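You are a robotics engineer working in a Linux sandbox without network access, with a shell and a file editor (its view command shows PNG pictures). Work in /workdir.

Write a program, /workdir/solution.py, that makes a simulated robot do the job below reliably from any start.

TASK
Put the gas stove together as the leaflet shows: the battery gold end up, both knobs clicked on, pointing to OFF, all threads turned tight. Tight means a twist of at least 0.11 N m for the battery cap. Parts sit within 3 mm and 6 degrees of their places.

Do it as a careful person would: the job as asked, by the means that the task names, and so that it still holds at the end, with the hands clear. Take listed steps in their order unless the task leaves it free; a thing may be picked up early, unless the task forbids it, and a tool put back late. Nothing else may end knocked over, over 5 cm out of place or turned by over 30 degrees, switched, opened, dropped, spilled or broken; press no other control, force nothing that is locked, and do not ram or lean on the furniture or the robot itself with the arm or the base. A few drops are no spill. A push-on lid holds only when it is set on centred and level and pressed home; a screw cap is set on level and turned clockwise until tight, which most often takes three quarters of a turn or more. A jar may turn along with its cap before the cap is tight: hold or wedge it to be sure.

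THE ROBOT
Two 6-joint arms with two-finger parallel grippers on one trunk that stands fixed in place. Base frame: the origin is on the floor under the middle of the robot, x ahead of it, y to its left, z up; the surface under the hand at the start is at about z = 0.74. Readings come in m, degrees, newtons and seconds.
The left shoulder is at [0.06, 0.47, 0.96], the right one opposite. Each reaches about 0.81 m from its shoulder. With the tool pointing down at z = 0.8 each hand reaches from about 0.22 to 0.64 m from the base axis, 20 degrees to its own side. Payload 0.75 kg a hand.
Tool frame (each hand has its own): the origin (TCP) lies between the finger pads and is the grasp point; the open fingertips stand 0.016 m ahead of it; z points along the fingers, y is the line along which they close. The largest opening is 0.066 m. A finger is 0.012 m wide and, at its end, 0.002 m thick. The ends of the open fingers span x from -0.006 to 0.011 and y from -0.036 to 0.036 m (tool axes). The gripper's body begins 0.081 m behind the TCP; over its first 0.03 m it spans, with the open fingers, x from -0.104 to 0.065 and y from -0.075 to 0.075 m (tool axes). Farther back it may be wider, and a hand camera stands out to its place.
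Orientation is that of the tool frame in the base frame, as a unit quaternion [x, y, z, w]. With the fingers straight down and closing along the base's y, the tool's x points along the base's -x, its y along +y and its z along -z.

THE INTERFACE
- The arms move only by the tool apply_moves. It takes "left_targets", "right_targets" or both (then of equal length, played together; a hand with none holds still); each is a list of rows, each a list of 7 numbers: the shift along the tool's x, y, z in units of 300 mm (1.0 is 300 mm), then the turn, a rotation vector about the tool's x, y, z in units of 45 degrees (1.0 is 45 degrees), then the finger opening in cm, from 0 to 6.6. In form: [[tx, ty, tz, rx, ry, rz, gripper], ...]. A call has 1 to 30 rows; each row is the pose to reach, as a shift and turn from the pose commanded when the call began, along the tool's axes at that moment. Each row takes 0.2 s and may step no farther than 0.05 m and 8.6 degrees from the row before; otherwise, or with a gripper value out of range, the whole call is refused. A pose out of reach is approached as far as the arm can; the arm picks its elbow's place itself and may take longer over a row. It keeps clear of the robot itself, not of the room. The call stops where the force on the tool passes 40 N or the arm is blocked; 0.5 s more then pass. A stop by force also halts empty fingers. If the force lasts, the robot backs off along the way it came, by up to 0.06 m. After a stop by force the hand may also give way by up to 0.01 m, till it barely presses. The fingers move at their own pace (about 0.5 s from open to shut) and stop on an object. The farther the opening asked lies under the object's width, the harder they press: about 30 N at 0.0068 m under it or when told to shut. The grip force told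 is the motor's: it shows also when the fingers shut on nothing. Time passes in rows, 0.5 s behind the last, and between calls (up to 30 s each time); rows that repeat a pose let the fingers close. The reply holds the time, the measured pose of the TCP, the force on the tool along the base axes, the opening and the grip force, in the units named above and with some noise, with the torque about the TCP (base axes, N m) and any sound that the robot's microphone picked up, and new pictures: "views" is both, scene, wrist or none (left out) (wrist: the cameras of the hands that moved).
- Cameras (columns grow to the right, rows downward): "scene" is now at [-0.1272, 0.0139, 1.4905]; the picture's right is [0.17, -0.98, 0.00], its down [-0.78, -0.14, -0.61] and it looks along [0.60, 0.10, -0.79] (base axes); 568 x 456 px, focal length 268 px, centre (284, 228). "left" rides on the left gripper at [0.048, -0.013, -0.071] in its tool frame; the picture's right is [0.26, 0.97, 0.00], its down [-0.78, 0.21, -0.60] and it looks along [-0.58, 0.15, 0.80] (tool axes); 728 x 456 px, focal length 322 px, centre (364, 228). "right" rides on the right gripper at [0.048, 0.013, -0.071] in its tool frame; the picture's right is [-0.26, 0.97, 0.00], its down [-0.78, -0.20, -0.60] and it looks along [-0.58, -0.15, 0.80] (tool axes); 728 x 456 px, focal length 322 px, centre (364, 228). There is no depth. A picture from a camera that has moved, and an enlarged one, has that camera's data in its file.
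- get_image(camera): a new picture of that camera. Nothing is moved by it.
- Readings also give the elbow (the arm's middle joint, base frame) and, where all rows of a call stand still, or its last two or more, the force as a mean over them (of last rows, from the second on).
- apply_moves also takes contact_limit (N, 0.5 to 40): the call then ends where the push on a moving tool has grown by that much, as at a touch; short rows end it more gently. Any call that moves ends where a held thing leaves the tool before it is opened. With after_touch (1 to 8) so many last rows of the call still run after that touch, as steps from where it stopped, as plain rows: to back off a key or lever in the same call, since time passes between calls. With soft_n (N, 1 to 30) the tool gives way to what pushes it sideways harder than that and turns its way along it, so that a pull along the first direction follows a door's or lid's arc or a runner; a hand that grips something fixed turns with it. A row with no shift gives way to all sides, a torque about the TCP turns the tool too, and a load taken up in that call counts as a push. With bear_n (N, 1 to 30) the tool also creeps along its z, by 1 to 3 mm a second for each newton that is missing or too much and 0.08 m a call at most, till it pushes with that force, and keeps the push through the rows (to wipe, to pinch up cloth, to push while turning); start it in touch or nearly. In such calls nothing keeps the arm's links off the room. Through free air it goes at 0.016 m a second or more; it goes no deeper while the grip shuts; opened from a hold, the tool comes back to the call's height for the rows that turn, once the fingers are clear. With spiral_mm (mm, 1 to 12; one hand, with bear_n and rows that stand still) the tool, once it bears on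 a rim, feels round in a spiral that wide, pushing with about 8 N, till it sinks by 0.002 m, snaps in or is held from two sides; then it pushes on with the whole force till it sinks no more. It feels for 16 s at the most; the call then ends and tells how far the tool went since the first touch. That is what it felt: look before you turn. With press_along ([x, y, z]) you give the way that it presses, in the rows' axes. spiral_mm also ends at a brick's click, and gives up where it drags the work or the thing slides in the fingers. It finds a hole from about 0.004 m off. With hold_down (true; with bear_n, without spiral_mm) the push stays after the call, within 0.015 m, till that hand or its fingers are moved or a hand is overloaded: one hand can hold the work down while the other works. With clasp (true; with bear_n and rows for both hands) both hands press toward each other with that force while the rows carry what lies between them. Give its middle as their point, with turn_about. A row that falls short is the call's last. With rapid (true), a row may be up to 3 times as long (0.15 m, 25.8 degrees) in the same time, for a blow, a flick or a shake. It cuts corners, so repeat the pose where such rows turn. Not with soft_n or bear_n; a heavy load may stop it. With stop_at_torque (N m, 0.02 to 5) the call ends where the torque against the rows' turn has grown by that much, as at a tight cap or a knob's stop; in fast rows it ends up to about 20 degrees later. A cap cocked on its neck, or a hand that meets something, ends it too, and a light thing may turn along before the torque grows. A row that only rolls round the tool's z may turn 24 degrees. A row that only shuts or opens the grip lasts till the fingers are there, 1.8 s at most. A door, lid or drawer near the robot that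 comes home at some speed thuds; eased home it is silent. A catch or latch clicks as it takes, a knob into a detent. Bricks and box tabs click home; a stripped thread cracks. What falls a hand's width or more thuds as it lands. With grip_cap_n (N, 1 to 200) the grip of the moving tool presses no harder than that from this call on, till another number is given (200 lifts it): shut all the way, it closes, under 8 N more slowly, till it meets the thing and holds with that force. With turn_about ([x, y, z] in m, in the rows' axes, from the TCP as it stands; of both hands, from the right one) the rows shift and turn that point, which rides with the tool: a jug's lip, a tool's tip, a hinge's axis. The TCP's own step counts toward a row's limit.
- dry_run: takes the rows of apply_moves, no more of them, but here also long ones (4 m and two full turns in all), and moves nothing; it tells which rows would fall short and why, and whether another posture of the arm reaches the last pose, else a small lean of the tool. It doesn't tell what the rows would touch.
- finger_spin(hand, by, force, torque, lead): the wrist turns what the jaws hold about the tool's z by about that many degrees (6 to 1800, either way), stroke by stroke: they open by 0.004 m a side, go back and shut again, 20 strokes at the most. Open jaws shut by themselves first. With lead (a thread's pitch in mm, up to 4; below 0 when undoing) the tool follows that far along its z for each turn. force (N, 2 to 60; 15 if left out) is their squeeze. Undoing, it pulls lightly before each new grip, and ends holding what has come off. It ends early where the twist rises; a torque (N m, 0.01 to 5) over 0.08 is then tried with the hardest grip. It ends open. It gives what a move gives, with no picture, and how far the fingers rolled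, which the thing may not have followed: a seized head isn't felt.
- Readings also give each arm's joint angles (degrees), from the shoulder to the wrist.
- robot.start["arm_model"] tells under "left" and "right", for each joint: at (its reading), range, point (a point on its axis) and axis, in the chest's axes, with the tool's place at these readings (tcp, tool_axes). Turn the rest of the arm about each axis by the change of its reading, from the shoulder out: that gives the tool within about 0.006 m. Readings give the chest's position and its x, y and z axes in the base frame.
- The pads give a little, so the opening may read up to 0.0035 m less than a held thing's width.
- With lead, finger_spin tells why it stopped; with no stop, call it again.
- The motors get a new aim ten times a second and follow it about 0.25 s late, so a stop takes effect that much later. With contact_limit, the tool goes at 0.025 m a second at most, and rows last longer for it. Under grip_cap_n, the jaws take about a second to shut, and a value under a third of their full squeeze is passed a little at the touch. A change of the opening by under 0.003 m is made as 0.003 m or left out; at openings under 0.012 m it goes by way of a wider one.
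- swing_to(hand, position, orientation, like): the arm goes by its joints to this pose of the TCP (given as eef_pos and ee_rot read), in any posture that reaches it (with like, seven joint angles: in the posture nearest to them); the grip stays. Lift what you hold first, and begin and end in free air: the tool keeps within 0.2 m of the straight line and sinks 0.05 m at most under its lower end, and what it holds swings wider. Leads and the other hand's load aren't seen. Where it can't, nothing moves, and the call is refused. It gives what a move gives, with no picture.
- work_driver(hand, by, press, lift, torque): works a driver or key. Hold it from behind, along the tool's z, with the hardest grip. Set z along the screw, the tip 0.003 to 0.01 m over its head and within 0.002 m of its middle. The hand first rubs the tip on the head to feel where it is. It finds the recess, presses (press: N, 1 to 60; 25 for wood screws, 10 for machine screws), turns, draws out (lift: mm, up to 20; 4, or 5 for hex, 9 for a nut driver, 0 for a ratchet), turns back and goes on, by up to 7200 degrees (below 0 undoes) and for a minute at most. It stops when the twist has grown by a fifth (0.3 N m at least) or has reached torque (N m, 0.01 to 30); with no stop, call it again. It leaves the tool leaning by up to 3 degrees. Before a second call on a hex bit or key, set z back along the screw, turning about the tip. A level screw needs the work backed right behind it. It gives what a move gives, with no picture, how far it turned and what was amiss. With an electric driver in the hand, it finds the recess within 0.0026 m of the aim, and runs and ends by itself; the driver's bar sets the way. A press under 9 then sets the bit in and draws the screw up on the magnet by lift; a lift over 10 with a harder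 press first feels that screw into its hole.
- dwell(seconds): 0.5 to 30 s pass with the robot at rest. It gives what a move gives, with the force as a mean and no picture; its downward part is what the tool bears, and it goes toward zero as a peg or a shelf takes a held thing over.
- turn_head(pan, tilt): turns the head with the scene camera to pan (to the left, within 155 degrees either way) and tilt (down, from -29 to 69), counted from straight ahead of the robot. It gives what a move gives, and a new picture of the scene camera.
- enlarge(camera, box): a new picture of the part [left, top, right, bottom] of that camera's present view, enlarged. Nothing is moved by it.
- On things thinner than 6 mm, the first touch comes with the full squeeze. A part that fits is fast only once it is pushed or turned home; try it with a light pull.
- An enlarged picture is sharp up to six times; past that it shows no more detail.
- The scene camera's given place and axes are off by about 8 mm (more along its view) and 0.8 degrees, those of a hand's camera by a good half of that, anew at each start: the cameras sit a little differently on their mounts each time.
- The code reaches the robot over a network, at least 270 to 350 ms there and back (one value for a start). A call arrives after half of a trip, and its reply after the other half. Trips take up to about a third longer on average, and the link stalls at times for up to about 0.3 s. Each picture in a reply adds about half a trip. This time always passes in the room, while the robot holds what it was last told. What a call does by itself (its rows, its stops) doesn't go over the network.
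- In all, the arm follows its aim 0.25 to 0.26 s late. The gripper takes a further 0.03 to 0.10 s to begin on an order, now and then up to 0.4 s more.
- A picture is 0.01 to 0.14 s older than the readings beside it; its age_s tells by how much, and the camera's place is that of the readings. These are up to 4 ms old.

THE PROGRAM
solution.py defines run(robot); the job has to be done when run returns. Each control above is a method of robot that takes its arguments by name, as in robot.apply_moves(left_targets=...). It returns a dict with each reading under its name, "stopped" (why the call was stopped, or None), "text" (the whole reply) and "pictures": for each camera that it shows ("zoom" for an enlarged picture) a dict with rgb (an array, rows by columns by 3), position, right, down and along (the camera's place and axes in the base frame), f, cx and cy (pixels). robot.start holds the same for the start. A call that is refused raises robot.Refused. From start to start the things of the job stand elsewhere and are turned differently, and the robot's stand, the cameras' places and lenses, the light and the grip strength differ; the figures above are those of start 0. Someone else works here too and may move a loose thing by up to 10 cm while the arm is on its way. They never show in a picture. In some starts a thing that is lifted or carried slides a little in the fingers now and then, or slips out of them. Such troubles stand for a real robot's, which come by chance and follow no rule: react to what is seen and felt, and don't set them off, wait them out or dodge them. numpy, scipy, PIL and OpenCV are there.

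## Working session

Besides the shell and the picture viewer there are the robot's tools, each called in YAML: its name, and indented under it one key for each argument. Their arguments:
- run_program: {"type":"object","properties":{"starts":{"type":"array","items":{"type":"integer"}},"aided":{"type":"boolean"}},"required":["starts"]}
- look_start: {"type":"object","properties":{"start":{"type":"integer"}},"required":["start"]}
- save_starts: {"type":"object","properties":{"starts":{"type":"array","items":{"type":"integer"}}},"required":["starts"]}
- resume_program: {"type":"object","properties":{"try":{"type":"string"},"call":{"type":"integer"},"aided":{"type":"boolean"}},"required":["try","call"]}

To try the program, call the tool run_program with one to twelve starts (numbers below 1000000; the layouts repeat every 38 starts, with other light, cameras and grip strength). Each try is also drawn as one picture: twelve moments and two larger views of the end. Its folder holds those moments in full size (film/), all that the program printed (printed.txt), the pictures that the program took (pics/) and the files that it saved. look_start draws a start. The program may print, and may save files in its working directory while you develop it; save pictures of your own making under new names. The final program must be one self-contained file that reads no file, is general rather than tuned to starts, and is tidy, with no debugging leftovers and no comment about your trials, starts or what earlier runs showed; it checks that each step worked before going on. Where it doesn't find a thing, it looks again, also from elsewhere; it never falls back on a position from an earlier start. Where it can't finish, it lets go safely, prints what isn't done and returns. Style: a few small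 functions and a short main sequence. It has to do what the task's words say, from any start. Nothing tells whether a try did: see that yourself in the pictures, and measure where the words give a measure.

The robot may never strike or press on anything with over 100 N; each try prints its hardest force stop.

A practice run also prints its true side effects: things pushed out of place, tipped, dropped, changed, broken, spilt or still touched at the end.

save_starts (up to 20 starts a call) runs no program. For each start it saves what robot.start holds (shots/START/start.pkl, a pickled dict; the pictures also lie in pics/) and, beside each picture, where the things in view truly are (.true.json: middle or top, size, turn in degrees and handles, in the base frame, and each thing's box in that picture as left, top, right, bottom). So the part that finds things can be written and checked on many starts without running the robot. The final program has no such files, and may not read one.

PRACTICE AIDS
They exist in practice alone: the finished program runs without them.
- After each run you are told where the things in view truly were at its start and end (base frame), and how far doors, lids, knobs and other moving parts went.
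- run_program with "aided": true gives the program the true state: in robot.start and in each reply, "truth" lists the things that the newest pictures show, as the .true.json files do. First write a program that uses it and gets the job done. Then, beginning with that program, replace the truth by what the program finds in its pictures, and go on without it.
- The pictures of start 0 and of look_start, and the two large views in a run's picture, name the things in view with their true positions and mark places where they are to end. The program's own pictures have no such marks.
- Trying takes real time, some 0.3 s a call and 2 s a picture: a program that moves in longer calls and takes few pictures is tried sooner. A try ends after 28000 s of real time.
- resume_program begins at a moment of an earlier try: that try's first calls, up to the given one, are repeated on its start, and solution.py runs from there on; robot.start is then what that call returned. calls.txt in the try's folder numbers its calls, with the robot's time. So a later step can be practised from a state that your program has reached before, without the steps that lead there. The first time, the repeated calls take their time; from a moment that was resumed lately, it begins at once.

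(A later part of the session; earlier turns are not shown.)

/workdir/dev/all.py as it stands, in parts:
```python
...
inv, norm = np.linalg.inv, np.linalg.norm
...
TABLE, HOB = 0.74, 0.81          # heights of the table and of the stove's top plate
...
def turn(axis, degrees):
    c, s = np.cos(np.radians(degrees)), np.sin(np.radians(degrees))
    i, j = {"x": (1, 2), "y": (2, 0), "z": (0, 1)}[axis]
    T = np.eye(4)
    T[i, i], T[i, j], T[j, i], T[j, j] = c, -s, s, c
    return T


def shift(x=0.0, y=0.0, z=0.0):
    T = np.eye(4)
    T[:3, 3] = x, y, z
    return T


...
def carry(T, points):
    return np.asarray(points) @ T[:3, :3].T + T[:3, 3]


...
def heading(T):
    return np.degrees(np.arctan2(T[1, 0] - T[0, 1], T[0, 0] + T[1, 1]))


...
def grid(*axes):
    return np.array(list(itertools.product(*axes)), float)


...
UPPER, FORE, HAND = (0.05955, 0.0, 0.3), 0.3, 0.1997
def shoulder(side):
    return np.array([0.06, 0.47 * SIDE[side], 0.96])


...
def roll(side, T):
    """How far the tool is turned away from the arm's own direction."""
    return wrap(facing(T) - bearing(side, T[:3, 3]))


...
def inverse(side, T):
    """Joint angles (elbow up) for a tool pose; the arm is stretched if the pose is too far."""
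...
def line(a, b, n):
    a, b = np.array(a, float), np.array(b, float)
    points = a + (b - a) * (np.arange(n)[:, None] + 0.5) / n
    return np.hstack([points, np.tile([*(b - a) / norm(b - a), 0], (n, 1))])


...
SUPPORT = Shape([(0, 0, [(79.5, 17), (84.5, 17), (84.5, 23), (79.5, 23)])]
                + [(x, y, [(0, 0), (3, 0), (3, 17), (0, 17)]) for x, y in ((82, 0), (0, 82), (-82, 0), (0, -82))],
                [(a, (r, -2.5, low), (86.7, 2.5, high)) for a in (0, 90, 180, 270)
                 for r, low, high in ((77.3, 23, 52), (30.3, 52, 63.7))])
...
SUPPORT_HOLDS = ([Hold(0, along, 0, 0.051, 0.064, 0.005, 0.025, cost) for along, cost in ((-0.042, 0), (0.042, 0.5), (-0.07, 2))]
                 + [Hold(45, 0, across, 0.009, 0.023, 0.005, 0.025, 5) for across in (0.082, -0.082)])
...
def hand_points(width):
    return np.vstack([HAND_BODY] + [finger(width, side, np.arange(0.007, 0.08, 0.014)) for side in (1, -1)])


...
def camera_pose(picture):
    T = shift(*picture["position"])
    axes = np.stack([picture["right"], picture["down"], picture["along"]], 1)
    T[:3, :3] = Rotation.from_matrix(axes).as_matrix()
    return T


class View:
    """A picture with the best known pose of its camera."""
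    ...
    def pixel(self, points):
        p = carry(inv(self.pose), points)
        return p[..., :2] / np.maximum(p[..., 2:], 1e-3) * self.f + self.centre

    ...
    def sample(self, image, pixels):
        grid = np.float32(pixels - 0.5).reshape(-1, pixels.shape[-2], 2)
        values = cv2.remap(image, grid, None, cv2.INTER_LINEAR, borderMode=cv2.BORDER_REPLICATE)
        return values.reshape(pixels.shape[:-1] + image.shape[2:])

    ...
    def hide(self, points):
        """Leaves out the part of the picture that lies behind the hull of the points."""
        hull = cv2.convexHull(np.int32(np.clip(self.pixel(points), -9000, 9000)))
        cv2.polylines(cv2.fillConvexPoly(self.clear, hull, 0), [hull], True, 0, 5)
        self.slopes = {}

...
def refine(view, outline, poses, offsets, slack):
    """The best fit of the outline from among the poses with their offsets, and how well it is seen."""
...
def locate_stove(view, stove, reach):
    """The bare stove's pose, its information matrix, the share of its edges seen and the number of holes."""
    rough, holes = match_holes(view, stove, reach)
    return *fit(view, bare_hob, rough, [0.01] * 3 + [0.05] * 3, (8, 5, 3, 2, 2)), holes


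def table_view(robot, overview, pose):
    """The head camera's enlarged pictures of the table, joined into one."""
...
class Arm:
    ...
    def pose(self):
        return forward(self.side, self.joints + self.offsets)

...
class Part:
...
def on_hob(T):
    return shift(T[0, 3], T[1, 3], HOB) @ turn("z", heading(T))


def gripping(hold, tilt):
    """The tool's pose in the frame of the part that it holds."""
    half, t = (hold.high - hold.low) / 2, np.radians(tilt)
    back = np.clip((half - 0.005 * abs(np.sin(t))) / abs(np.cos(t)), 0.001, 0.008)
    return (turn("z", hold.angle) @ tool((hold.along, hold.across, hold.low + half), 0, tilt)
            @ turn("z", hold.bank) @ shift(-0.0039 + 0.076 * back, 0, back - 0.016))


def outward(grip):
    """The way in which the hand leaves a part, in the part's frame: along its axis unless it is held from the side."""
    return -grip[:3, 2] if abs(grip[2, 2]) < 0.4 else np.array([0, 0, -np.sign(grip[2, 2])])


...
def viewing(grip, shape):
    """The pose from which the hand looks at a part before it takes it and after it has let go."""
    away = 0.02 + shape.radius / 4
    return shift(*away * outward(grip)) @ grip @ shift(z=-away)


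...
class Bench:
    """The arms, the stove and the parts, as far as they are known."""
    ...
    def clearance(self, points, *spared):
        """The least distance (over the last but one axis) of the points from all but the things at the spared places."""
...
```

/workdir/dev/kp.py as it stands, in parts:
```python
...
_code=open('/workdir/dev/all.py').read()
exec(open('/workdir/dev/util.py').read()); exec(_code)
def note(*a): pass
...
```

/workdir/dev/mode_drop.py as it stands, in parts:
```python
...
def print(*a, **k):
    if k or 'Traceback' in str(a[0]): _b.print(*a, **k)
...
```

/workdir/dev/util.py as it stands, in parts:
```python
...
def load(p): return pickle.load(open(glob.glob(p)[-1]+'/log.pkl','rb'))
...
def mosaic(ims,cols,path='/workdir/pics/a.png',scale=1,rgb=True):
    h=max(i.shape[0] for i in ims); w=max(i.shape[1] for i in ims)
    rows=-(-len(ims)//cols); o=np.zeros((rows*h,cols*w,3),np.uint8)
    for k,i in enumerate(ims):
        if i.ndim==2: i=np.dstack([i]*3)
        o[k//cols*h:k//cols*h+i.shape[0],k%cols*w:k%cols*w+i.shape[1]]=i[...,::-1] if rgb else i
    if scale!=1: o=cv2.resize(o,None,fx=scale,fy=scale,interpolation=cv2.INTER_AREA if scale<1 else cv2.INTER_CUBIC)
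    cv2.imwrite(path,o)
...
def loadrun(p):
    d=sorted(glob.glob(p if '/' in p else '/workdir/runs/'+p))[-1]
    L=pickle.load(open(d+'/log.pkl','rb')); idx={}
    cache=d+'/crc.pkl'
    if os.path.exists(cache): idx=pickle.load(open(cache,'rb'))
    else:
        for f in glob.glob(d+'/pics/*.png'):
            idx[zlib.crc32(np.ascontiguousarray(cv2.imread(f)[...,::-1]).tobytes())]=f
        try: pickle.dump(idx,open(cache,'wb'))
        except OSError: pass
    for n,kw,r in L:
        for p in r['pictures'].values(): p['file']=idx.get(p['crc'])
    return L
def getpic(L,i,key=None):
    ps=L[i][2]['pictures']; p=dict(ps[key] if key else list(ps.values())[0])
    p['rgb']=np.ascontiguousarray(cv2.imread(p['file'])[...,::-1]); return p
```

View /workdir/pics/a.png

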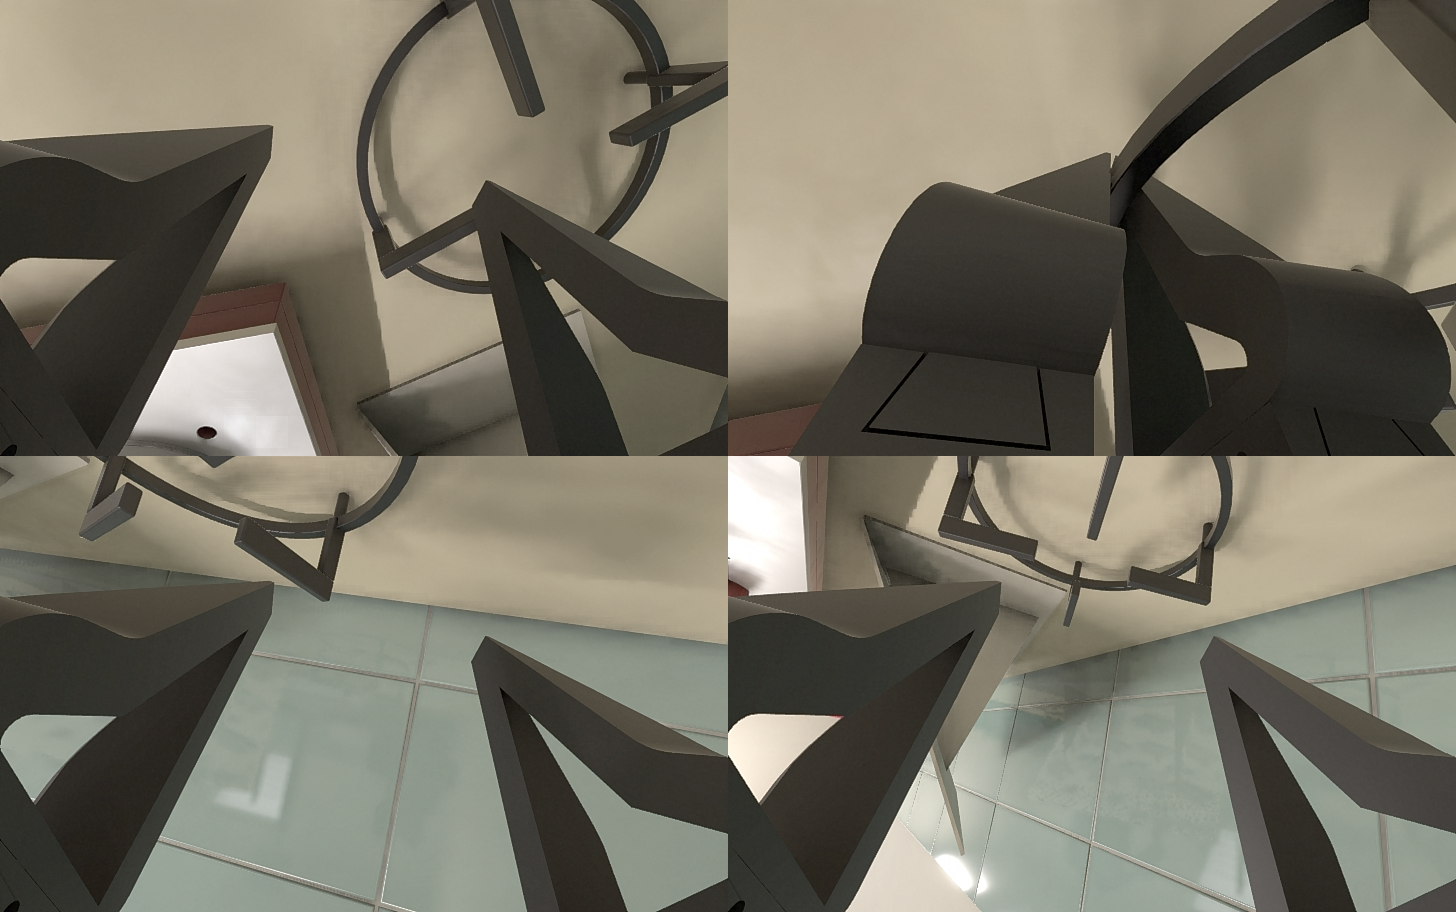

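```bash
cd /workdir; export OMP_NUM_THREADS=1; cat > dev/suptest.py <<'E'
exec(open('/workdir/dev/all.py').read())
np.set_printoptions(suppress=True,linewidth=200,precision=0)
def note(*a): pass
class A:
    def __init__(s,side): s.side=side
b=Bench.__new__(Bench); b.arms=[A('left'),A('right')]; b.failures=[]; b.stove=shift(.4687,.0945,HOB)
part=Part('pan support',shift(.744,.3887,TABLE)@turn('z',-114+45)); b.parts=[part]
for hold in SUPPORT_HOLDS[:3]:
    for tilt in (30,38,45,52,60):
        g=gripping(hold,tilt)
        for a in range(0,360,90):
            F=part.pose@turn('z',a)
            if abs(roll('left',F@g))>70: continue
            o=[]
            for T in (g,shift(*0.03*outward(g))@g,viewing(g,SUPPORT)):
                W=F@T; o.append((round(norm(W[:3,3]-HAND*W[:3,2]-shoulder('left')),3),inverse('left',W)[[1,3,4]],round(1e3*b.clearance(carry(W,hand_points(.025)),part.pose[:3,3]))))
            if o[0][0]<.62: print(hold.along,tilt,round(roll('left',F@g)),*o)
E
python dev/suptest.py | sed 's/array//g; s/np.float64//g'; python - <<'E'
import pickle,glob
s=pickle.load(open('/workdir/shots/0/start.pkl','rb'))
print([(j['at'],j['range']) for j in s['arm_model']['left']['joints']] if 'joints' in s['arm_model']['left'] else s['arm_model']['left'])
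E
```

```text
-0.042 30 30 ((0.565), ([56., 23., 48.]), -25) ((0.567), ([53., 21., 51.]), -25) ((0.557), ([46., 21., 54.]), -2)
-0.042 38 30 ((0.545), ([52., 36., 38.]), -30) ((0.546), ([50., 34., 41.]), -24) ((0.53), ([41., 34., 43.]), 3)
-0.042 45 30 ((0.529), ([51., 53., 32.]), -23) ((0.529), ([48., 49., 35.]), -14) ((0.509), ([40., 49., 37.]), 6)
-0.042 52 30 ((0.516), ([51., 73., 31.]), -14) ((0.515), ([47., 68., 32.]), -9) ((0.491), ([39., 68., 34.]), 5)
-0.042 60 30 ((0.505), ([52., 95., 34.]), -12) ((0.503), ([48., 90., 34.]), -6) ((0.475), ([40., 90., 36.]), 7)
0.042 38 26 ((0.615), ([71., 24., 52.]), -20) ((0.616), ([68., 23., 54.]), -20) ((0.598), ([62., 23., 58.]), -26)
0.042 45 26 ((0.598), ([71., 33., 44.]), -22) ((0.598), ([68., 31., 47.]), -22) ((0.576), ([55., 35., 44.]), -24)
0.042 52 26 ((0.584), ([66., 49., 35.]), -24) ((0.583), ([63., 46., 37.]), -24) ((0.557), ([52., 51., 36.]), -28)
0.042 60 27 ((0.572), ([65., 73., 31.]), -25) ((0.57), ([61., 69., 32.]), -25) ((0.54), ([51., 75., 32.]), -26)
-0.07 30 31 ((0.543), ([50., 25., 44.]), -19) ((0.545), ([48., 24., 47.]), -10) ((0.535), ([40., 23., 50.]), 9)
-0.07 38 31 ((0.522), ([48., 41., 35.]), -9) ((0.524), ([45., 38., 38.]), -5) ((0.509), ([37., 37., 41.]), 11)
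-0.07 45 -68 ((0.618), ([ 72., -46.,  77.]), 55) ((0.619), ([ 69., -45.,  79.]), 85) ((0.617), ([ 66., -45.,  84.]), 68)
-0.07 45 31 ((0.507), ([47., 59., 32.]), -8) ((0.507), ([44., 54., 33.]), 0) ((0.488), ([36., 53., 36.]), 13)
-0.07 52 -68 ((0.616), ([ 74., -53.,  77.]), 54) ((0.616), ([ 71., -53.,  79.]), 84) ((0.613), ([ 68., -52.,  83.]), 54)
-0.07 52 31 ((0.494), ([47., 79., 31.]), -13) ((0.494), ([44., 74., 32.]), -2) ((0.471), ([36., 72., 35.]), 12)
-0.07 60 -68 ((0.616), ([ 76., -62.,  78.]), 44) ((0.614), ([ 73., -61.,  79.]), 74) ((0.61), ([ 70., -60.,  84.]), 41)
-0.07 60 31 ((0.484), ([49., 98., 36.]), -19) ((0.482), ([45., 94., 35.]), 0) ((0.455), ([37., 92., 38.]), 14)
{'at': [39.57, 3.55, 0.0, 85.96, 0.1, 91.69, 39.4], 'range': [[-175.0, 175.0], [-104.0, 70.0], [0.0, 0.0], [2.0, 178.0], [-175.0, 175.0], [-105.0, 126.0], [-175.0, 175.0]], 'point': [[0.06, 0.47, -0.048], [0.06, 0.47, 0.0], [0.06, 0.47, 0.0], [0.1201, 0.4203, 0.2957], [0.2743, 0.2929, 0.2974], [0.3514, 0.2292, 0.2983], [0.3496, 0.2304, 0.1936]], 'axis': [[0.0, 0.0, -1.0], [0.6371, 0.7708, 0.0], [0.0, 0.0, 0.0], [0.6371, 0.7708, 0.0], [-0.7708, 0.6371, -0.0086], [0.6371, 0.7708, -0.0017], [0.0172, -0.012, 0.9998]], 'slides': [False, False, False, False, False, False, False], 'tcp': [0.348, 0.2316, 0.0986], 'tool_axes': [[-0.9999, 0.0022, 0.0164], [0.0024, 0.9999, 0.0119], [-0.0164, 0.012, -0.9998]]}
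```

```bash
cd /workdir; for f in $(grep -l "plan pan support.*(45, 0" runs/*/notes.txt); do echo $f; grep -A12 "plan pan support.*(45, 0" $f | grep -E "plan|held|TROUBLE|sits|gripped" | cut -c1-150 | head -8; done | head -60; echo; cat runs/0{19,20,23}*/notes.txt | grep "plan pan support" | awk '{print $5,$6,$7,$8,$9,$10,$11}' | sort -k3 -n | tail -12
```

```text
runs/014_start0/notes.txt
[747] plan pan support left direct 11.1 (45, 0, -0.082) -15 [741.7  389.2  739.85] -159 [493.59 228.91 803.  ] -136 [0, 0]
[758]   gripped 0.0041 [-1.35 -4.66 -2.8 ]
[761] TROUBLE pan support dropped
[789] TROUBLE pan support no hand can get at it
runs/017_start0/notes.txt
[646] plan pan support left direct 11.5 (45, 0, -0.082) -15 [742.   389.43 739.98] 0 [494.18 229.39 803.  ] 0
[655]   gripped 0.0043 [ 0.02 -2.07  1.16]
[657]   held 0.0326 [ 0.31 -0.32  0.18] [ 0.05  0.13 -0.39]
runs/018_start0/notes.txt
[677] plan pan support left direct 11.5 (45, 0, -0.082) -15 [741.78 389.53 739.97] 0 [494.11 229.32 803.  ] 0
[685]   gripped 0.0041 [-0.62  0.72 -1.43]
[689] TROUBLE pan support dropped
[728] plan pan support right relay 5.1 (0, -0.042, 0) 20 [ 663.61 -344.7   739.91] 0 [436.69 -25.15 810.  ] 0
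runs/023_start114/notes.txt
[634] plan pan support left direct 11.0 (45, 0, -0.082) -15 [742.12 390.26 740.21] 0 [495.44 229.21 803.  ] 0
[643]   gripped 0.0042 [ 1.16 -0.62 -1.31]
[646]   held 0.0083 [0.12 0.1  0.  ] [-0.06  0.13 -0.13]
[653] TROUBLE pan support stopped in row 23 (left hand): the force on the tool passed its limit at 48 N (the readings are from after the stop); the co
[668] plan pan support left direct 11.5 (45, 0, 0.082) 45 [745.85 385.42 741.08] 0 [495.44 229.21 803.  ] 0
[681] TROUBLE pan support something is in the fingers' way
[696] plan pan support left direct 6.2 (0, -0.07, 0) 38 [743.02 380.66 740.29] 0 [495.44 229.21 803.  ] 0

right direct 2.5 (0, -0.042, 0) 30
left direct 2.6 (0, -0.042, 0) 30
left direct 2.6 (0, -0.042, 0) 30
left direct 2.6 (0, -0.042, 0) 38
right direct 2.8 (0, -0.042, 0) 30
right direct 3.2 (0, -0.042, 0) 38
left direct 3.9 (0, -0.042, 0) 38
left direct 4.0 (0, -0.042, 0) 38
left direct 6.2 (0, -0.07, 0) 38
left relay 10.2 (0, -0.07, 0) 45
left direct 11.0 (45, 0, -0.082) -15
left direct 11.5 (45, 0, 0.082) 45
```

```bash
cd /workdir; export OMP_NUM_THREADS=1; cat dev/util.py | head -30; ls shots | wc -l; python - <<'E'
import json,glob
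names=set()
for f in glob.glob('/workdir/shots/*/pics/000_*.true.json'):
    names|={t['name'] for t in json.load(open(f))['things']}
print(names)
E
cat > dev/leaf.py <<'E'
import sys,json,pickle
exec(open('/workdir/dev/all.py').read()); exec(open('/workdir/dev/util.py').read())
def note(*a): pass
ims=[]
for run in sys.argv[1:]:
    d=sorted(glob.glob('/workdir/runs/'+run))[-1]; L=loadrun(d)
    class R:
        i=2
        def enlarge(s,**k):
            while L[s.i][0]!='enlarge': s.i+=1
            s.i+=1; return {'pictures':{'zoom':getpic(L,s.i-1,'zoom')}}
    ov=getpic(L,0,'scene'); r=R(); v=table_view(r,ov,camera_pose(ov)); seen=locate_stove(v,shift(.5,0,HOB),.4)[0]
    # rectify onto the modelled front plane x=0.18+0.3z (+dx)
    y,z=np.meshgrid(np.arange(.35,-.35,-.001),np.arange(.27,-.08,-.001))
    P=carry(seen,np.dstack([.185+.3*z,y,z])); im=v.sample(v.rgb,v.pixel(P))
    im=(255*(im/255.)**.7).astype(np.uint8)
    for yy in (.23,-.29): im[:,int((.35-yy)*1000)]=(255,0,0)
    im[70]=(255,0,0); im[340]=(0,0,255); cv2.putText(im,d[-3:],(5,20),0,.7,(255,255,0),2); ims.append(im)
mosaic(ims,2)
E
python dev/leaf.py 023_start114 023_start111 023_start113 023_start115 023_start116 023_start117
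```

```text
exec(open('/workdir/dev/base.py').read())
import glob, json, os, sys
np.set_printoptions(suppress=True,linewidth=200,precision=2)
def load(p): return pickle.load(open(glob.glob(p)[-1]+'/log.pkl','rb'))
def rectify(pic,c,z,half=(.16,.28),res=.0005):
    X,Y=np.meshgrid(np.arange(half[0],-half[0],-res),np.arange(half[1],-half[1],-res),indexing='ij')
    uv=proj(pic,np.stack([X+c[0],Y+c[1],0*X+z],-1)).astype(np.float32)
    return cv2.remap(pic['rgb'],uv[...,0]-.5,uv[...,1]-.5,cv2.INTER_CUBIC)
def mosaic(ims,cols,path='/workdir/pics/a.png',scale=1,rgb=True):
    h=max(i.shape[0] for i in ims); w=max(i.shape[1] for i in ims)
    rows=-(-len(ims)//cols); o=np.zeros((rows*h,cols*w,3),np.uint8)
    for k,i in enumerate(ims):
        if i.ndim==2: i=np.dstack([i]*3)
        o[k//cols*h:k//cols*h+i.shape[0],k%cols*w:k%cols*w+i.shape[1]]=i[...,::-1] if rgb else i
    if scale!=1: o=cv2.resize(o,None,fx=scale,fy=scale,interpolation=cv2.INTER_AREA if scale<1 else cv2.INTER_CUBIC)
    cv2.imwrite(path,o)
import zlib
def loadrun(p):
    d=sorted(glob.glob(p if '/' in p else '/workdir/runs/'+p))[-1]
    L=pickle.load(open(d+'/log.pkl','rb')); idx={}
    cache=d+'/crc.pkl'
    if os.path.exists(cache): idx=pickle.load(open(cache,'rb'))
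    else:
        for f in glob.glob(d+'/pics/*.png'):
            idx[zlib.crc32(np.ascontiguousarray(cv2.imread(f)[...,::-1]).tobytes())]=f
        try: pickle.dump(idx,open(cache,'wb'))
        except OSError: pass
    for n,kw,r in L:
        for p in r['pictures'].values(): p['file']=idx.get(p['crc'])
    return L
38
{'small burner cap', 'pan support', 'large burner base', 'stove knob', 'igniter battery', 'small flame ring', 'large burner cap', 'drip ring', 'stove leaflet', 'small burner base', 'large flame ring', 'battery cap', 'gas stove'}
```

View /workdir/pics/a.png

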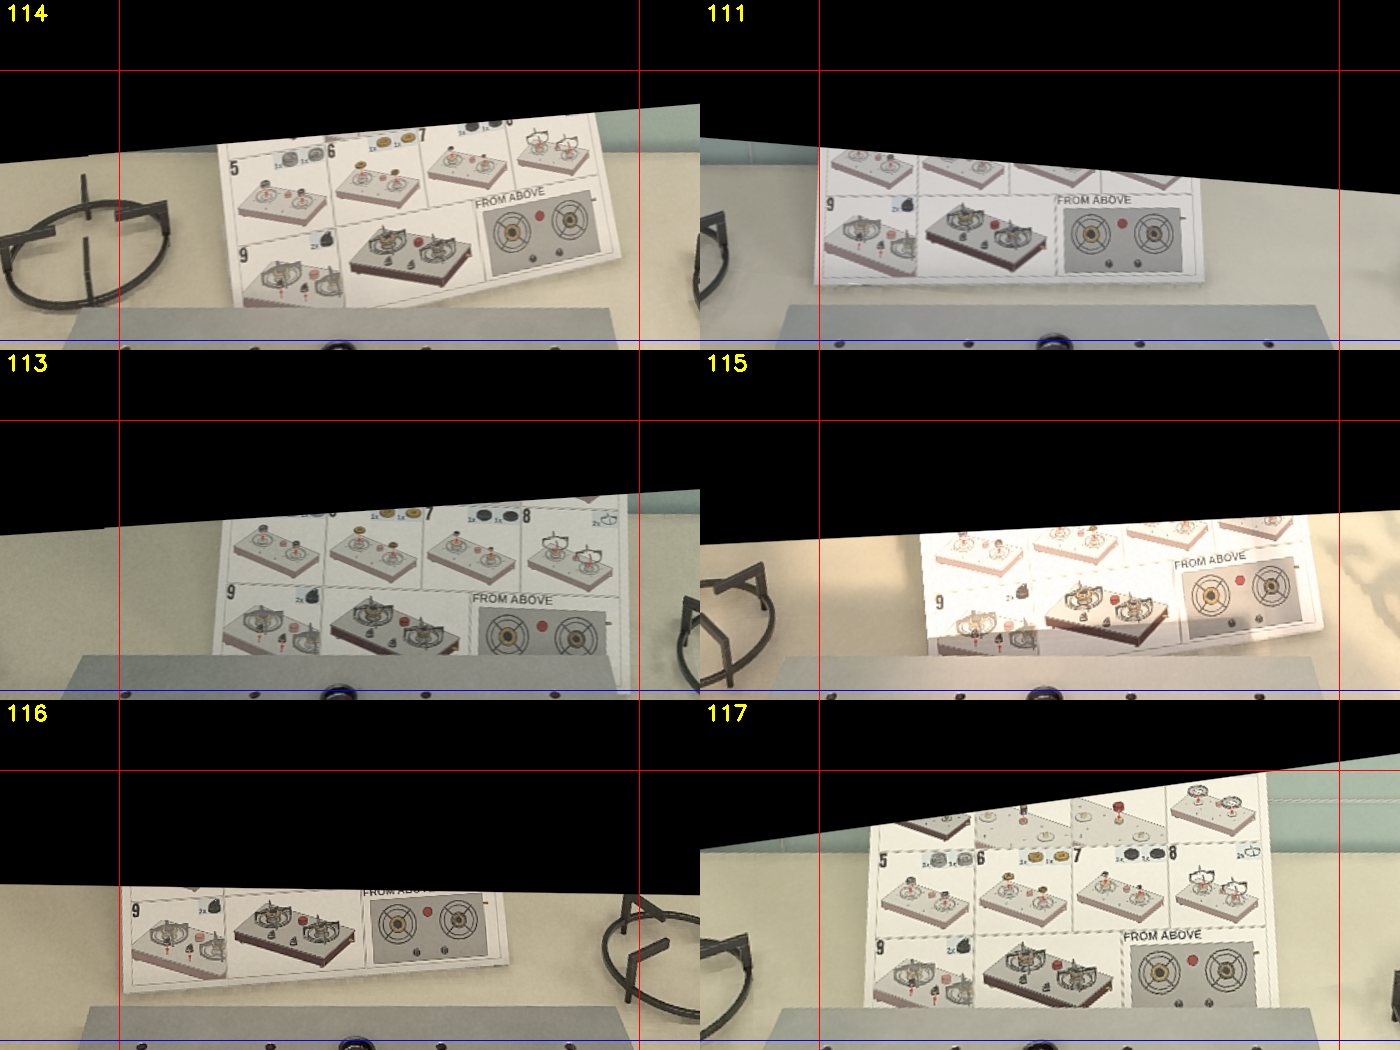

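```bash
cd /workdir; export OMP_NUM_THREADS=1; python - <<'E'
import json,glob,numpy as np
np.set_printoptions(suppress=True,precision=3,linewidth=200)
for s in range(38):
    T={}
    for f in glob.glob(f'/workdir/shots/{s}/pics/000_*.true.json'):
        for t in json.load(open(f))['things']: T.setdefault(t['name'],t)
    if 'stove leaflet' in T:
        t=T['stove leaflet']; c=T['gas stove']['centre']
        print(s,np.array(t['centre'])-[c[0],c[1]+.011,0],{k:v for k,v in t.items() if k not in('centre','name','box')})
E
cat > dev/leaf2.py <<'E'
import sys,json,pickle
exec(open('/workdir/dev/util.py').read())
ims=[]
for s in sys.argv[1:]:
    p=pickle.load(open(f'/workdir/shots/{s}/start.pkl','rb'))['pictures']['scene']
    ims.append(cv2.resize(p['rgb'][40:260,140:430],None,fx=1.6,fy=1.6,interpolation=cv2.INTER_CUBIC))
mosaic(ims,3)
E
python dev/leaf2.py 0 1 2 3 4 5
```

```text
3 [ 0.27  -0.018  0.873] {'size': [0.42, 0.193, 0.265], 'yaw': -87.0, 'tilt': 0, 'foot_top_z': [0.74, 1.005]}
5 [ 0.287 -0.107  0.873] {'size': [0.42, 0.193, 0.265], 'yaw': -98.0, 'tilt': 0, 'foot_top_z': [0.74, 1.005]}
11 [0.314 0.015 0.873] {'size': [0.42, 0.193, 0.265], 'yaw': -77.0, 'tilt': 0, 'foot_top_z': [0.74, 1.005]}
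19 [ 0.269 -0.045  0.873] {'size': [0.42, 0.193, 0.265], 'yaw': -90.0, 'tilt': 0, 'foot_top_z': [0.74, 1.005]}
30 [ 0.289 -0.102  0.873] {'size': [0.42, 0.193, 0.265], 'yaw': -86.0, 'tilt': 0, 'foot_top_z': [0.74, 1.005]}
```

View /workdir/pics/a.png

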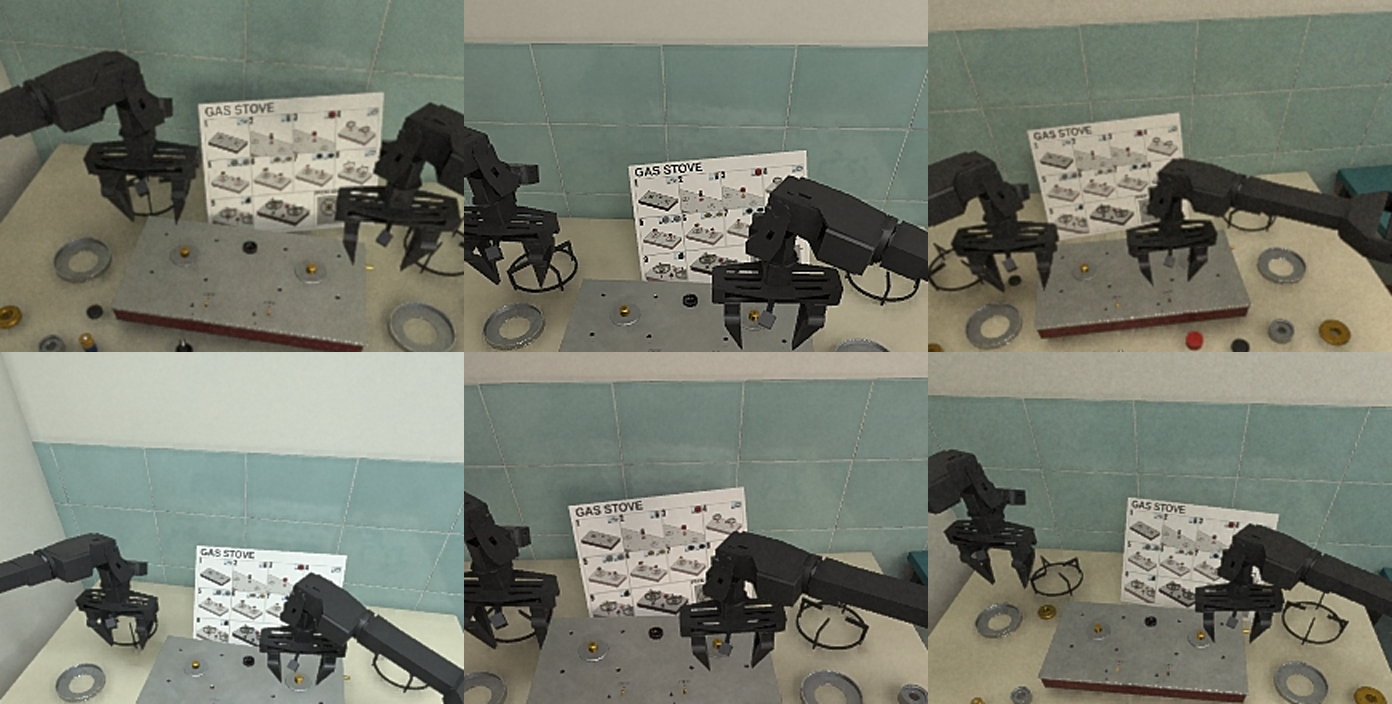

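```bash
cd /workdir; export OMP_NUM_THREADS=1; cp -r src src_bak7; cat > dev/leaf3.py <<'E'
import sys,json,pickle,time
exec(open('/workdir/dev/all.py').read()); exec(open('/workdir/dev/util.py').read().replace("exec(open('/workdir/dev/base.py').read())",""))
def note(*a): pass
C=[(0,.21,0),(.134,.21,.265),(.134,-.21,.265),(0,-.21,0)]
E=np.pad(np.vstack([line(a,b,30) for a,b in zip(C,C[1:])]),((0,0),(0,1)))
ims=[]
for s in range(38):
    p=pickle.load(open(f'/workdir/shots/{s}/start.pkl','rb'))['pictures']['scene']; v=View(p,camera_pose(p))
    T={}
    for f in glob.glob(f'/workdir/shots/{s}/pics/000_*.true.json'):
        for t in json.load(open(f))['things']: T.setdefault(t['name'],t)
    c=T['gas stove']['centre']; stove=shift(c[0],c[1]+.011,HOB); t0=time.time()
    poses=[stove@shift(.2,-.04,TABLE-HOB)@turn('z',a) for a in range(-16,17,2)]
    pose,share=refine(v,lambda eye:E,poses,grid(np.arange(-.06,.08,.004),np.arange(-.12,.12,.004),[0]),[.01,.01,.002,.01,.01,.05])
    tr=T.get('stove leaflet')
    print(s,round(share,2),(carry(inv(stove)@pose,(.0965,0,0))[:2]*1e3).round(),round(heading(pose)),tr and ((np.array(tr['centre'][:2])-stove[:2,3])*1e3,tr['yaw']+90) or '',end=' | ' if s%3<2 else '\n')
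    im=p['rgb'].copy(); uv=v.pixel(carry(pose,E[:,:3])).astype(int); im[uv[:,1],uv[:,0]]=(255,0,0); m=uv.mean(0).astype(int)
    ims.append(cv2.resize(im[max(m[1]-45,0):m[1]+75,m[0]-80:m[0]+80],None,fx=1.2,fy=1.2,interpolation=cv2.INTER_NEAREST))
mosaic(ims,8); print(time.time()-t0)
E
python dev/leaf3.py; echo; for f in runs/0{19,20,23}*/notes.txt; do grep -H "TROUBLE.*left the tool" $f | cut -c6-80; done
```

```text
0 0.82 [324. -73.] 16  | 1 0.72 [322. -71.] 12  | 2 0.72 [374.  50.] 6 
3 0.65 [312.  -8.] 2 (array([270., -18.]), 3.0) | 4 0.7 [319.  16.] 11  | 5 0.68 [ 343. -108.] -9 (array([ 287., -107.]), -8.0)
6 0.79 [369.  42.] 1  | 7 0.73 [354. -18.] -7  | 8 0.62 [337. -26.] -5 
9 0.89 [359.  -2.] -4  | 10 0.58 [325. -87.] -11  | 11 0.64 [287.  28.] 14 (array([314.,  15.]), 13.0)
12 0.59 [356.  69.] 3  | 13 0.82 [372. -58.] -2  | 14 0.7 [386. -95.] -1 
15 0.81 [321.  63.] -4  | 16 0.34 [355. 107.] 14  | 17 0.61 [350.  38.] -15 
18 0.66 [337.  74.] -12  | 19 0.64 [280. -47.] 1 (array([269., -45.]), 0.0) | 20 0.74 [315. -51.] -9 
21 0.63 [341.  26.] 6  | 22 0.73 [306.  42.] -9  | 23 0.66 [316. -33.] -4 
24 0.71 [349.  65.] -2  | 25 0.39 [235.  60.] -4  | 26 0.68 [265. -28.] -15 
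27 0.65 [300. -93.] -3  | 28 0.67 [284. -81.] -13  | 29 0.74 [350.  26.] 2 
30 0.7 [328. -81.] 2 (array([ 289., -102.]), 4.0) | 31 0.43 [377.  27.] 0  | 32 0.72 [332. -91.] -3 
33 0.57 [328.   8.] -3  | 34 0.48 [355.  19.] 5  | 35 0.26 [310. -82.] 0 
36 0.65 [318. -98.] 6  | 37 0.63 [243. -83.] -5  | 0.21167659759521484

019_start102/notes.txt:[187] TROUBLE battery cap stopped in row 7 (left han
019_start103/notes.txt:[69] TROUBLE battery stopped in row 14 (left hand): 
019_start97/notes.txt:[493] TROUBLE pan support stopped in row 6 (left hand
019_start98/notes.txt:[385] TROUBLE small flame ring stopped in row 5 (left
020_start103/notes.txt:[360] TROUBLE small base stopped in row 7 (right han
020_start106/notes.txt:[379] TROUBLE large flame ring stopped in row 5 (lef
023_start113/notes.txt:[74] TROUBLE battery stopped in row 5 (left hand): t
```

View /workdir/pics/a.png

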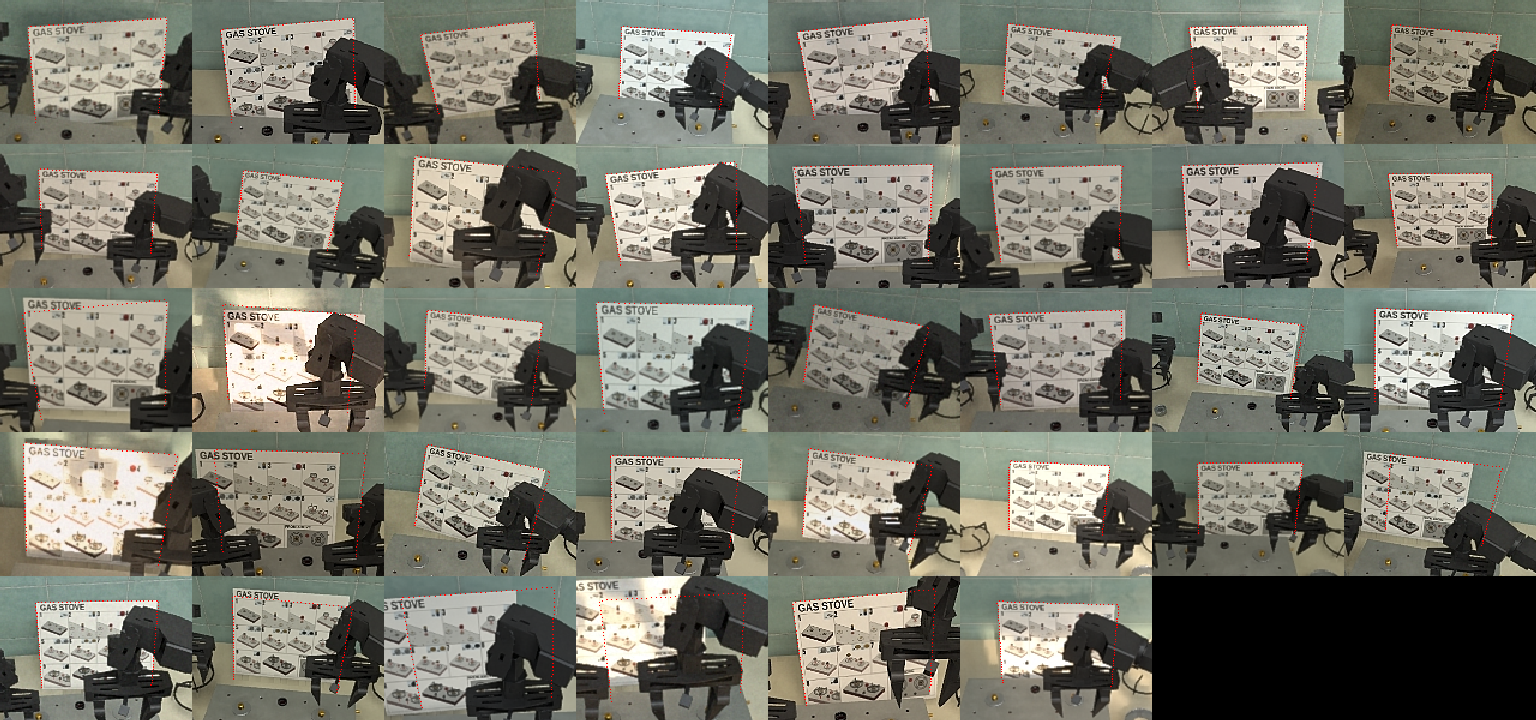

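```bash
cd /workdir; export OMP_NUM_THREADS=1; ls runs/023_start117/film | head -20; cat > dev/leaf4.py <<'E'
import sys,json,pickle,time
exec(open('/workdir/dev/all.py').read()); exec(open('/workdir/dev/util.py').read().replace("exec(open('/workdir/dev/base.py').read())",""))
def note(*a): pass
def edges(top):
    C=[(0,.21,0),(top,.21,.265),(top,-.21,.265),(0,-.21,0)]
    return np.pad(np.vstack([line(a,b,30) for a,b in zip(C,C[1:])]),((0,0),(0,1)))
for s in (3,5,11,19,30):
    p=pickle.load(open(f'/workdir/shots/{s}/start.pkl','rb'))['pictures']['scene']; v=View(p,camera_pose(p))
    T={}
    for f in glob.glob(f'/workdir/shots/{s}/pics/000_*.true.json'):
        for t in json.load(open(f))['things']: T.setdefault(t['name'],t)
    c=T['gas stove']['centre']; stove=shift(c[0],c[1]+.011,HOB); tr=T['stove leaflet']
    print(s,'true',(np.array(tr['centre'][:2])-stove[:2,3])*1e3,tr['yaw']+90,end=' ')
    for top in (.10,.134,.16,.19):
        E=edges(top)
        poses=[stove@shift(.22,0,TABLE-HOB)@turn('z',a) for a in range(-20,21,2)]
        pose,share=refine(v,lambda eye:E,poses,grid(np.arange(-.1,.1,.004),np.arange(-.2,.2,.004),[0]),[.01,.01,.002,.002,.002,.05])
        print('|',top,round(share,2),(carry(inv(stove)@pose,(.0965,0,0))[:2]*1e3).round(),round(heading(pose)),end=' ')
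    print()
E
python dev/leaf4.py
```

```text
00_0s.png
01_41s.png
02_68s.png
03_120s.png
04_157s.png
05_223s.png
06_288s.png
07_397s.png
08_497s.png
09_698s.png
10_817s.png
11_924s.png
3 true [270. -18.] 3.0 | 0.1 0.66 [346.  -3.] 3 | 0.134 0.65 [312.  -8.] 3 | 0.16 0.64 [286. -12.] 3 | 0.19 0.68 [256. -17.] 3 
5 true [ 287. -107.] -8.0 | 0.1 0.69 [ 378. -108.] -9 | 0.134 0.68 [ 343. -108.] -9 | 0.16 0.68 [ 317. -108.] -8 | 0.19 0.75 [ 283. -110.] -6 
11 true [314.  15.] 13.0 | 0.1 0.68 [320.  37.] 14 | 0.134 0.65 [287.  28.] 14 | 0.16 0.6 [263.  21.] 14 | 0.19 0.58 [234.  13.] 15 
19 true [269. -45.] 0.0 | 0.1 0.68 [314. -43.] 1 | 0.134 0.64 [280. -48.] 1 | 0.16 0.61 [254. -50.] 1 | 0.19 0.64 [224. -52.] 1 
30 true [ 289. -102.] 4.0 | 0.1 0.77 [363. -79.] 2 | 0.134 0.71 [329. -81.] 2 | 0.16 0.69 [303. -82.] 2 | 0.19 0.66 [273. -83.] 2 
```

```bash
cd /workdir; export OMP_NUM_THREADS=1; cat > dev/leaf5.py <<'E'
import sys,json,pickle,time
exec(open('/workdir/dev/all.py').read()); exec(open('/workdir/dev/util.py').read().replace("exec(open('/workdir/dev/base.py').read())",""))
def note(*a): pass
def edges(top,h=.265):
    C=[(0,.21,0),(top,.21,h),(top,-.21,h),(0,-.21,0),(0,.21,0)]
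    return np.pad(np.vstack([line(a,b,30) for a,b in zip(C,C[1:])]),((0,0),(0,1)))
TRUE={3:(270,-18,3),5:(287,-107,-8),11:(314,15,13),19:(269,-45,0),30:(289,-102,4)}
ims=[]
for d in sorted(sum((glob.glob('/workdir/runs/'+a) for a in sys.argv[2:]),[])):
    s=int(d.split('start')[1]); L=loadrun(d)
    class R:
        i=2
        def enlarge(s,**k):
            while L[s.i][0]!='enlarge': s.i+=1
            s.i+=1; return {'pictures':{'zoom':getpic(L,s.i-1,'zoom')}}
    ov=getpic(L,0,'scene'); v=table_view(R(),ov,camera_pose(ov)); seen=locate_stove(v,shift(.5,0,HOB),.4)[0]
    stove=on_hob(seen); eye=stove@inv(seen)@v.pose
    ov=dict(ov); ov['rgb']=np.ascontiguousarray(cv2.imread(sorted(glob.glob(d+'/film/*.png'))[-1])[...,::-1]); v=View(ov,eye)
    v.hide(carry(stove,grid((-.135,.135),(-.25,.25),[0])))
    print(s,s%38,TRUE.get(s%38,''),end=' ')
    for top in eval(sys.argv[1]):
        E=edges(top)
        poses=[stove@shift(.22,0,TABLE-HOB)@turn('z',a) for a in range(-20,21,2)]
        pose,share=refine(v,lambda eye:E,poses,grid(np.arange(-.1,.1,.004),np.arange(-.2,.2,.004),[0]),[.01,.01,.002,.002,.002,.05])
        print('|',round(share,2),(carry(inv(stove)@pose,(.0965,0,0))[:2]*1e3).round(),round(heading(pose)),end=' ')
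    print()
    im=cv2.resize(ov['rgb'],None,fx=2,fy=2,interpolation=cv2.INTER_CUBIC); uv=(2*v.pixel(carry(pose,E[:,:3]))).astype(int); im[uv[:,1],uv[:,0]]=(255,0,0); m=uv.mean(0).astype(int)
    ims.append(im[max(m[1]-110,0):m[1]+110,m[0]-150:m[0]+150])
mosaic(ims,4)
E
python dev/leaf5.py "(.11,.16,.18,.134)" '023*' '020_start10[3-8]'
```

```text
103 27  | 0.38 [210. 158.] -1 | 0.26 [ 404. -226.] -14 | 0.3 [ 385. -210.] -4 | 0.28 [ 405. -225.] -14 
104 28  | 0.43 [ 233. -174.] 5 | 0.31 [ 341. -202.] -13 | 0.49 [ 422. -231.] -13 | 0.34 [ 280. -181.] -9 
105 29  | 0.38 [328. -76.] 17 | 0.31 [416. -85.] 6 | 0.31 [389. -81.] 3 | 0.3 [354. -77.] 10 
106 30 (289, -102, 4) | 0.33 [306. 155.] 12 | 0.4 [256. 155.] 4 | 0.3 [ 401. -225.] -13 | 0.32 [294. 149.] 14 
107 31  | 0.27 [343.  10.] 16 | 0.31 [407. -53.] 17 | 0.41 [413.   3.] 7 | 0.28 [418.   1.] 16 
108 32  | 0.39 [ 396. -214.] -8 | 0.51 [ 403. -212.] -8 | 0.46 [ 387. -210.] -8 | 0.52 [ 425. -215.] -6 
111 35  | 0.63 [ 408. -137.] 17 | 0.57 [ 415. -147.] 12 | 0.52 [ 425. -149.] 10 | 0.64 [ 424. -142.] 14 
112 36  | 0.31 [361. 157.] 17 | 0.32 [ 329. -206.] -3 | 0.29 [ 326. -208.] -4 | 0.28 [368. 154.] 14 
113 37  | 0.48 [ 412. -205.] -4 | 0.46 [ 365. -171.] -4 | 0.5 [ 344. -169.] -4 | 0.41 [ 387. -205.] -4 
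114 0  | 0.34 [ 235. -107.] 3 | 0.54 [ 427. -172.] 18 | 0.49 [ 410. -173.] 17 | 0.35 [ 401. -164.] 19 
115 1  | 0.27 [404. 197.] 19 | 0.4 [ 258. -172.] 12 | 0.48 [ 418. -199.] 6 | 0.26 [405. 194.] 19 
116 2  | 0.41 [ 411. -114.] 22 | 0.35 [ 409. -129.] 18 | 0.43 [ 414. -133.] 16 | 0.38 [ 400. -121.] 21 
117 3 (270, -18, 3) | 0.4 [ 345. -109.] 0 | 0.37 [ 281. -114.] 6 | 0.39 [ 264. -115.] 6 | 0.37 [ 331. -109.] 0 
118 4  | 0.41 [ 266. -129.] 13 | 0.44 [ 275. -165.] 15 | 0.35 [ 405. -182.] 8 | 0.41 [ 278. -133.] 10 
```

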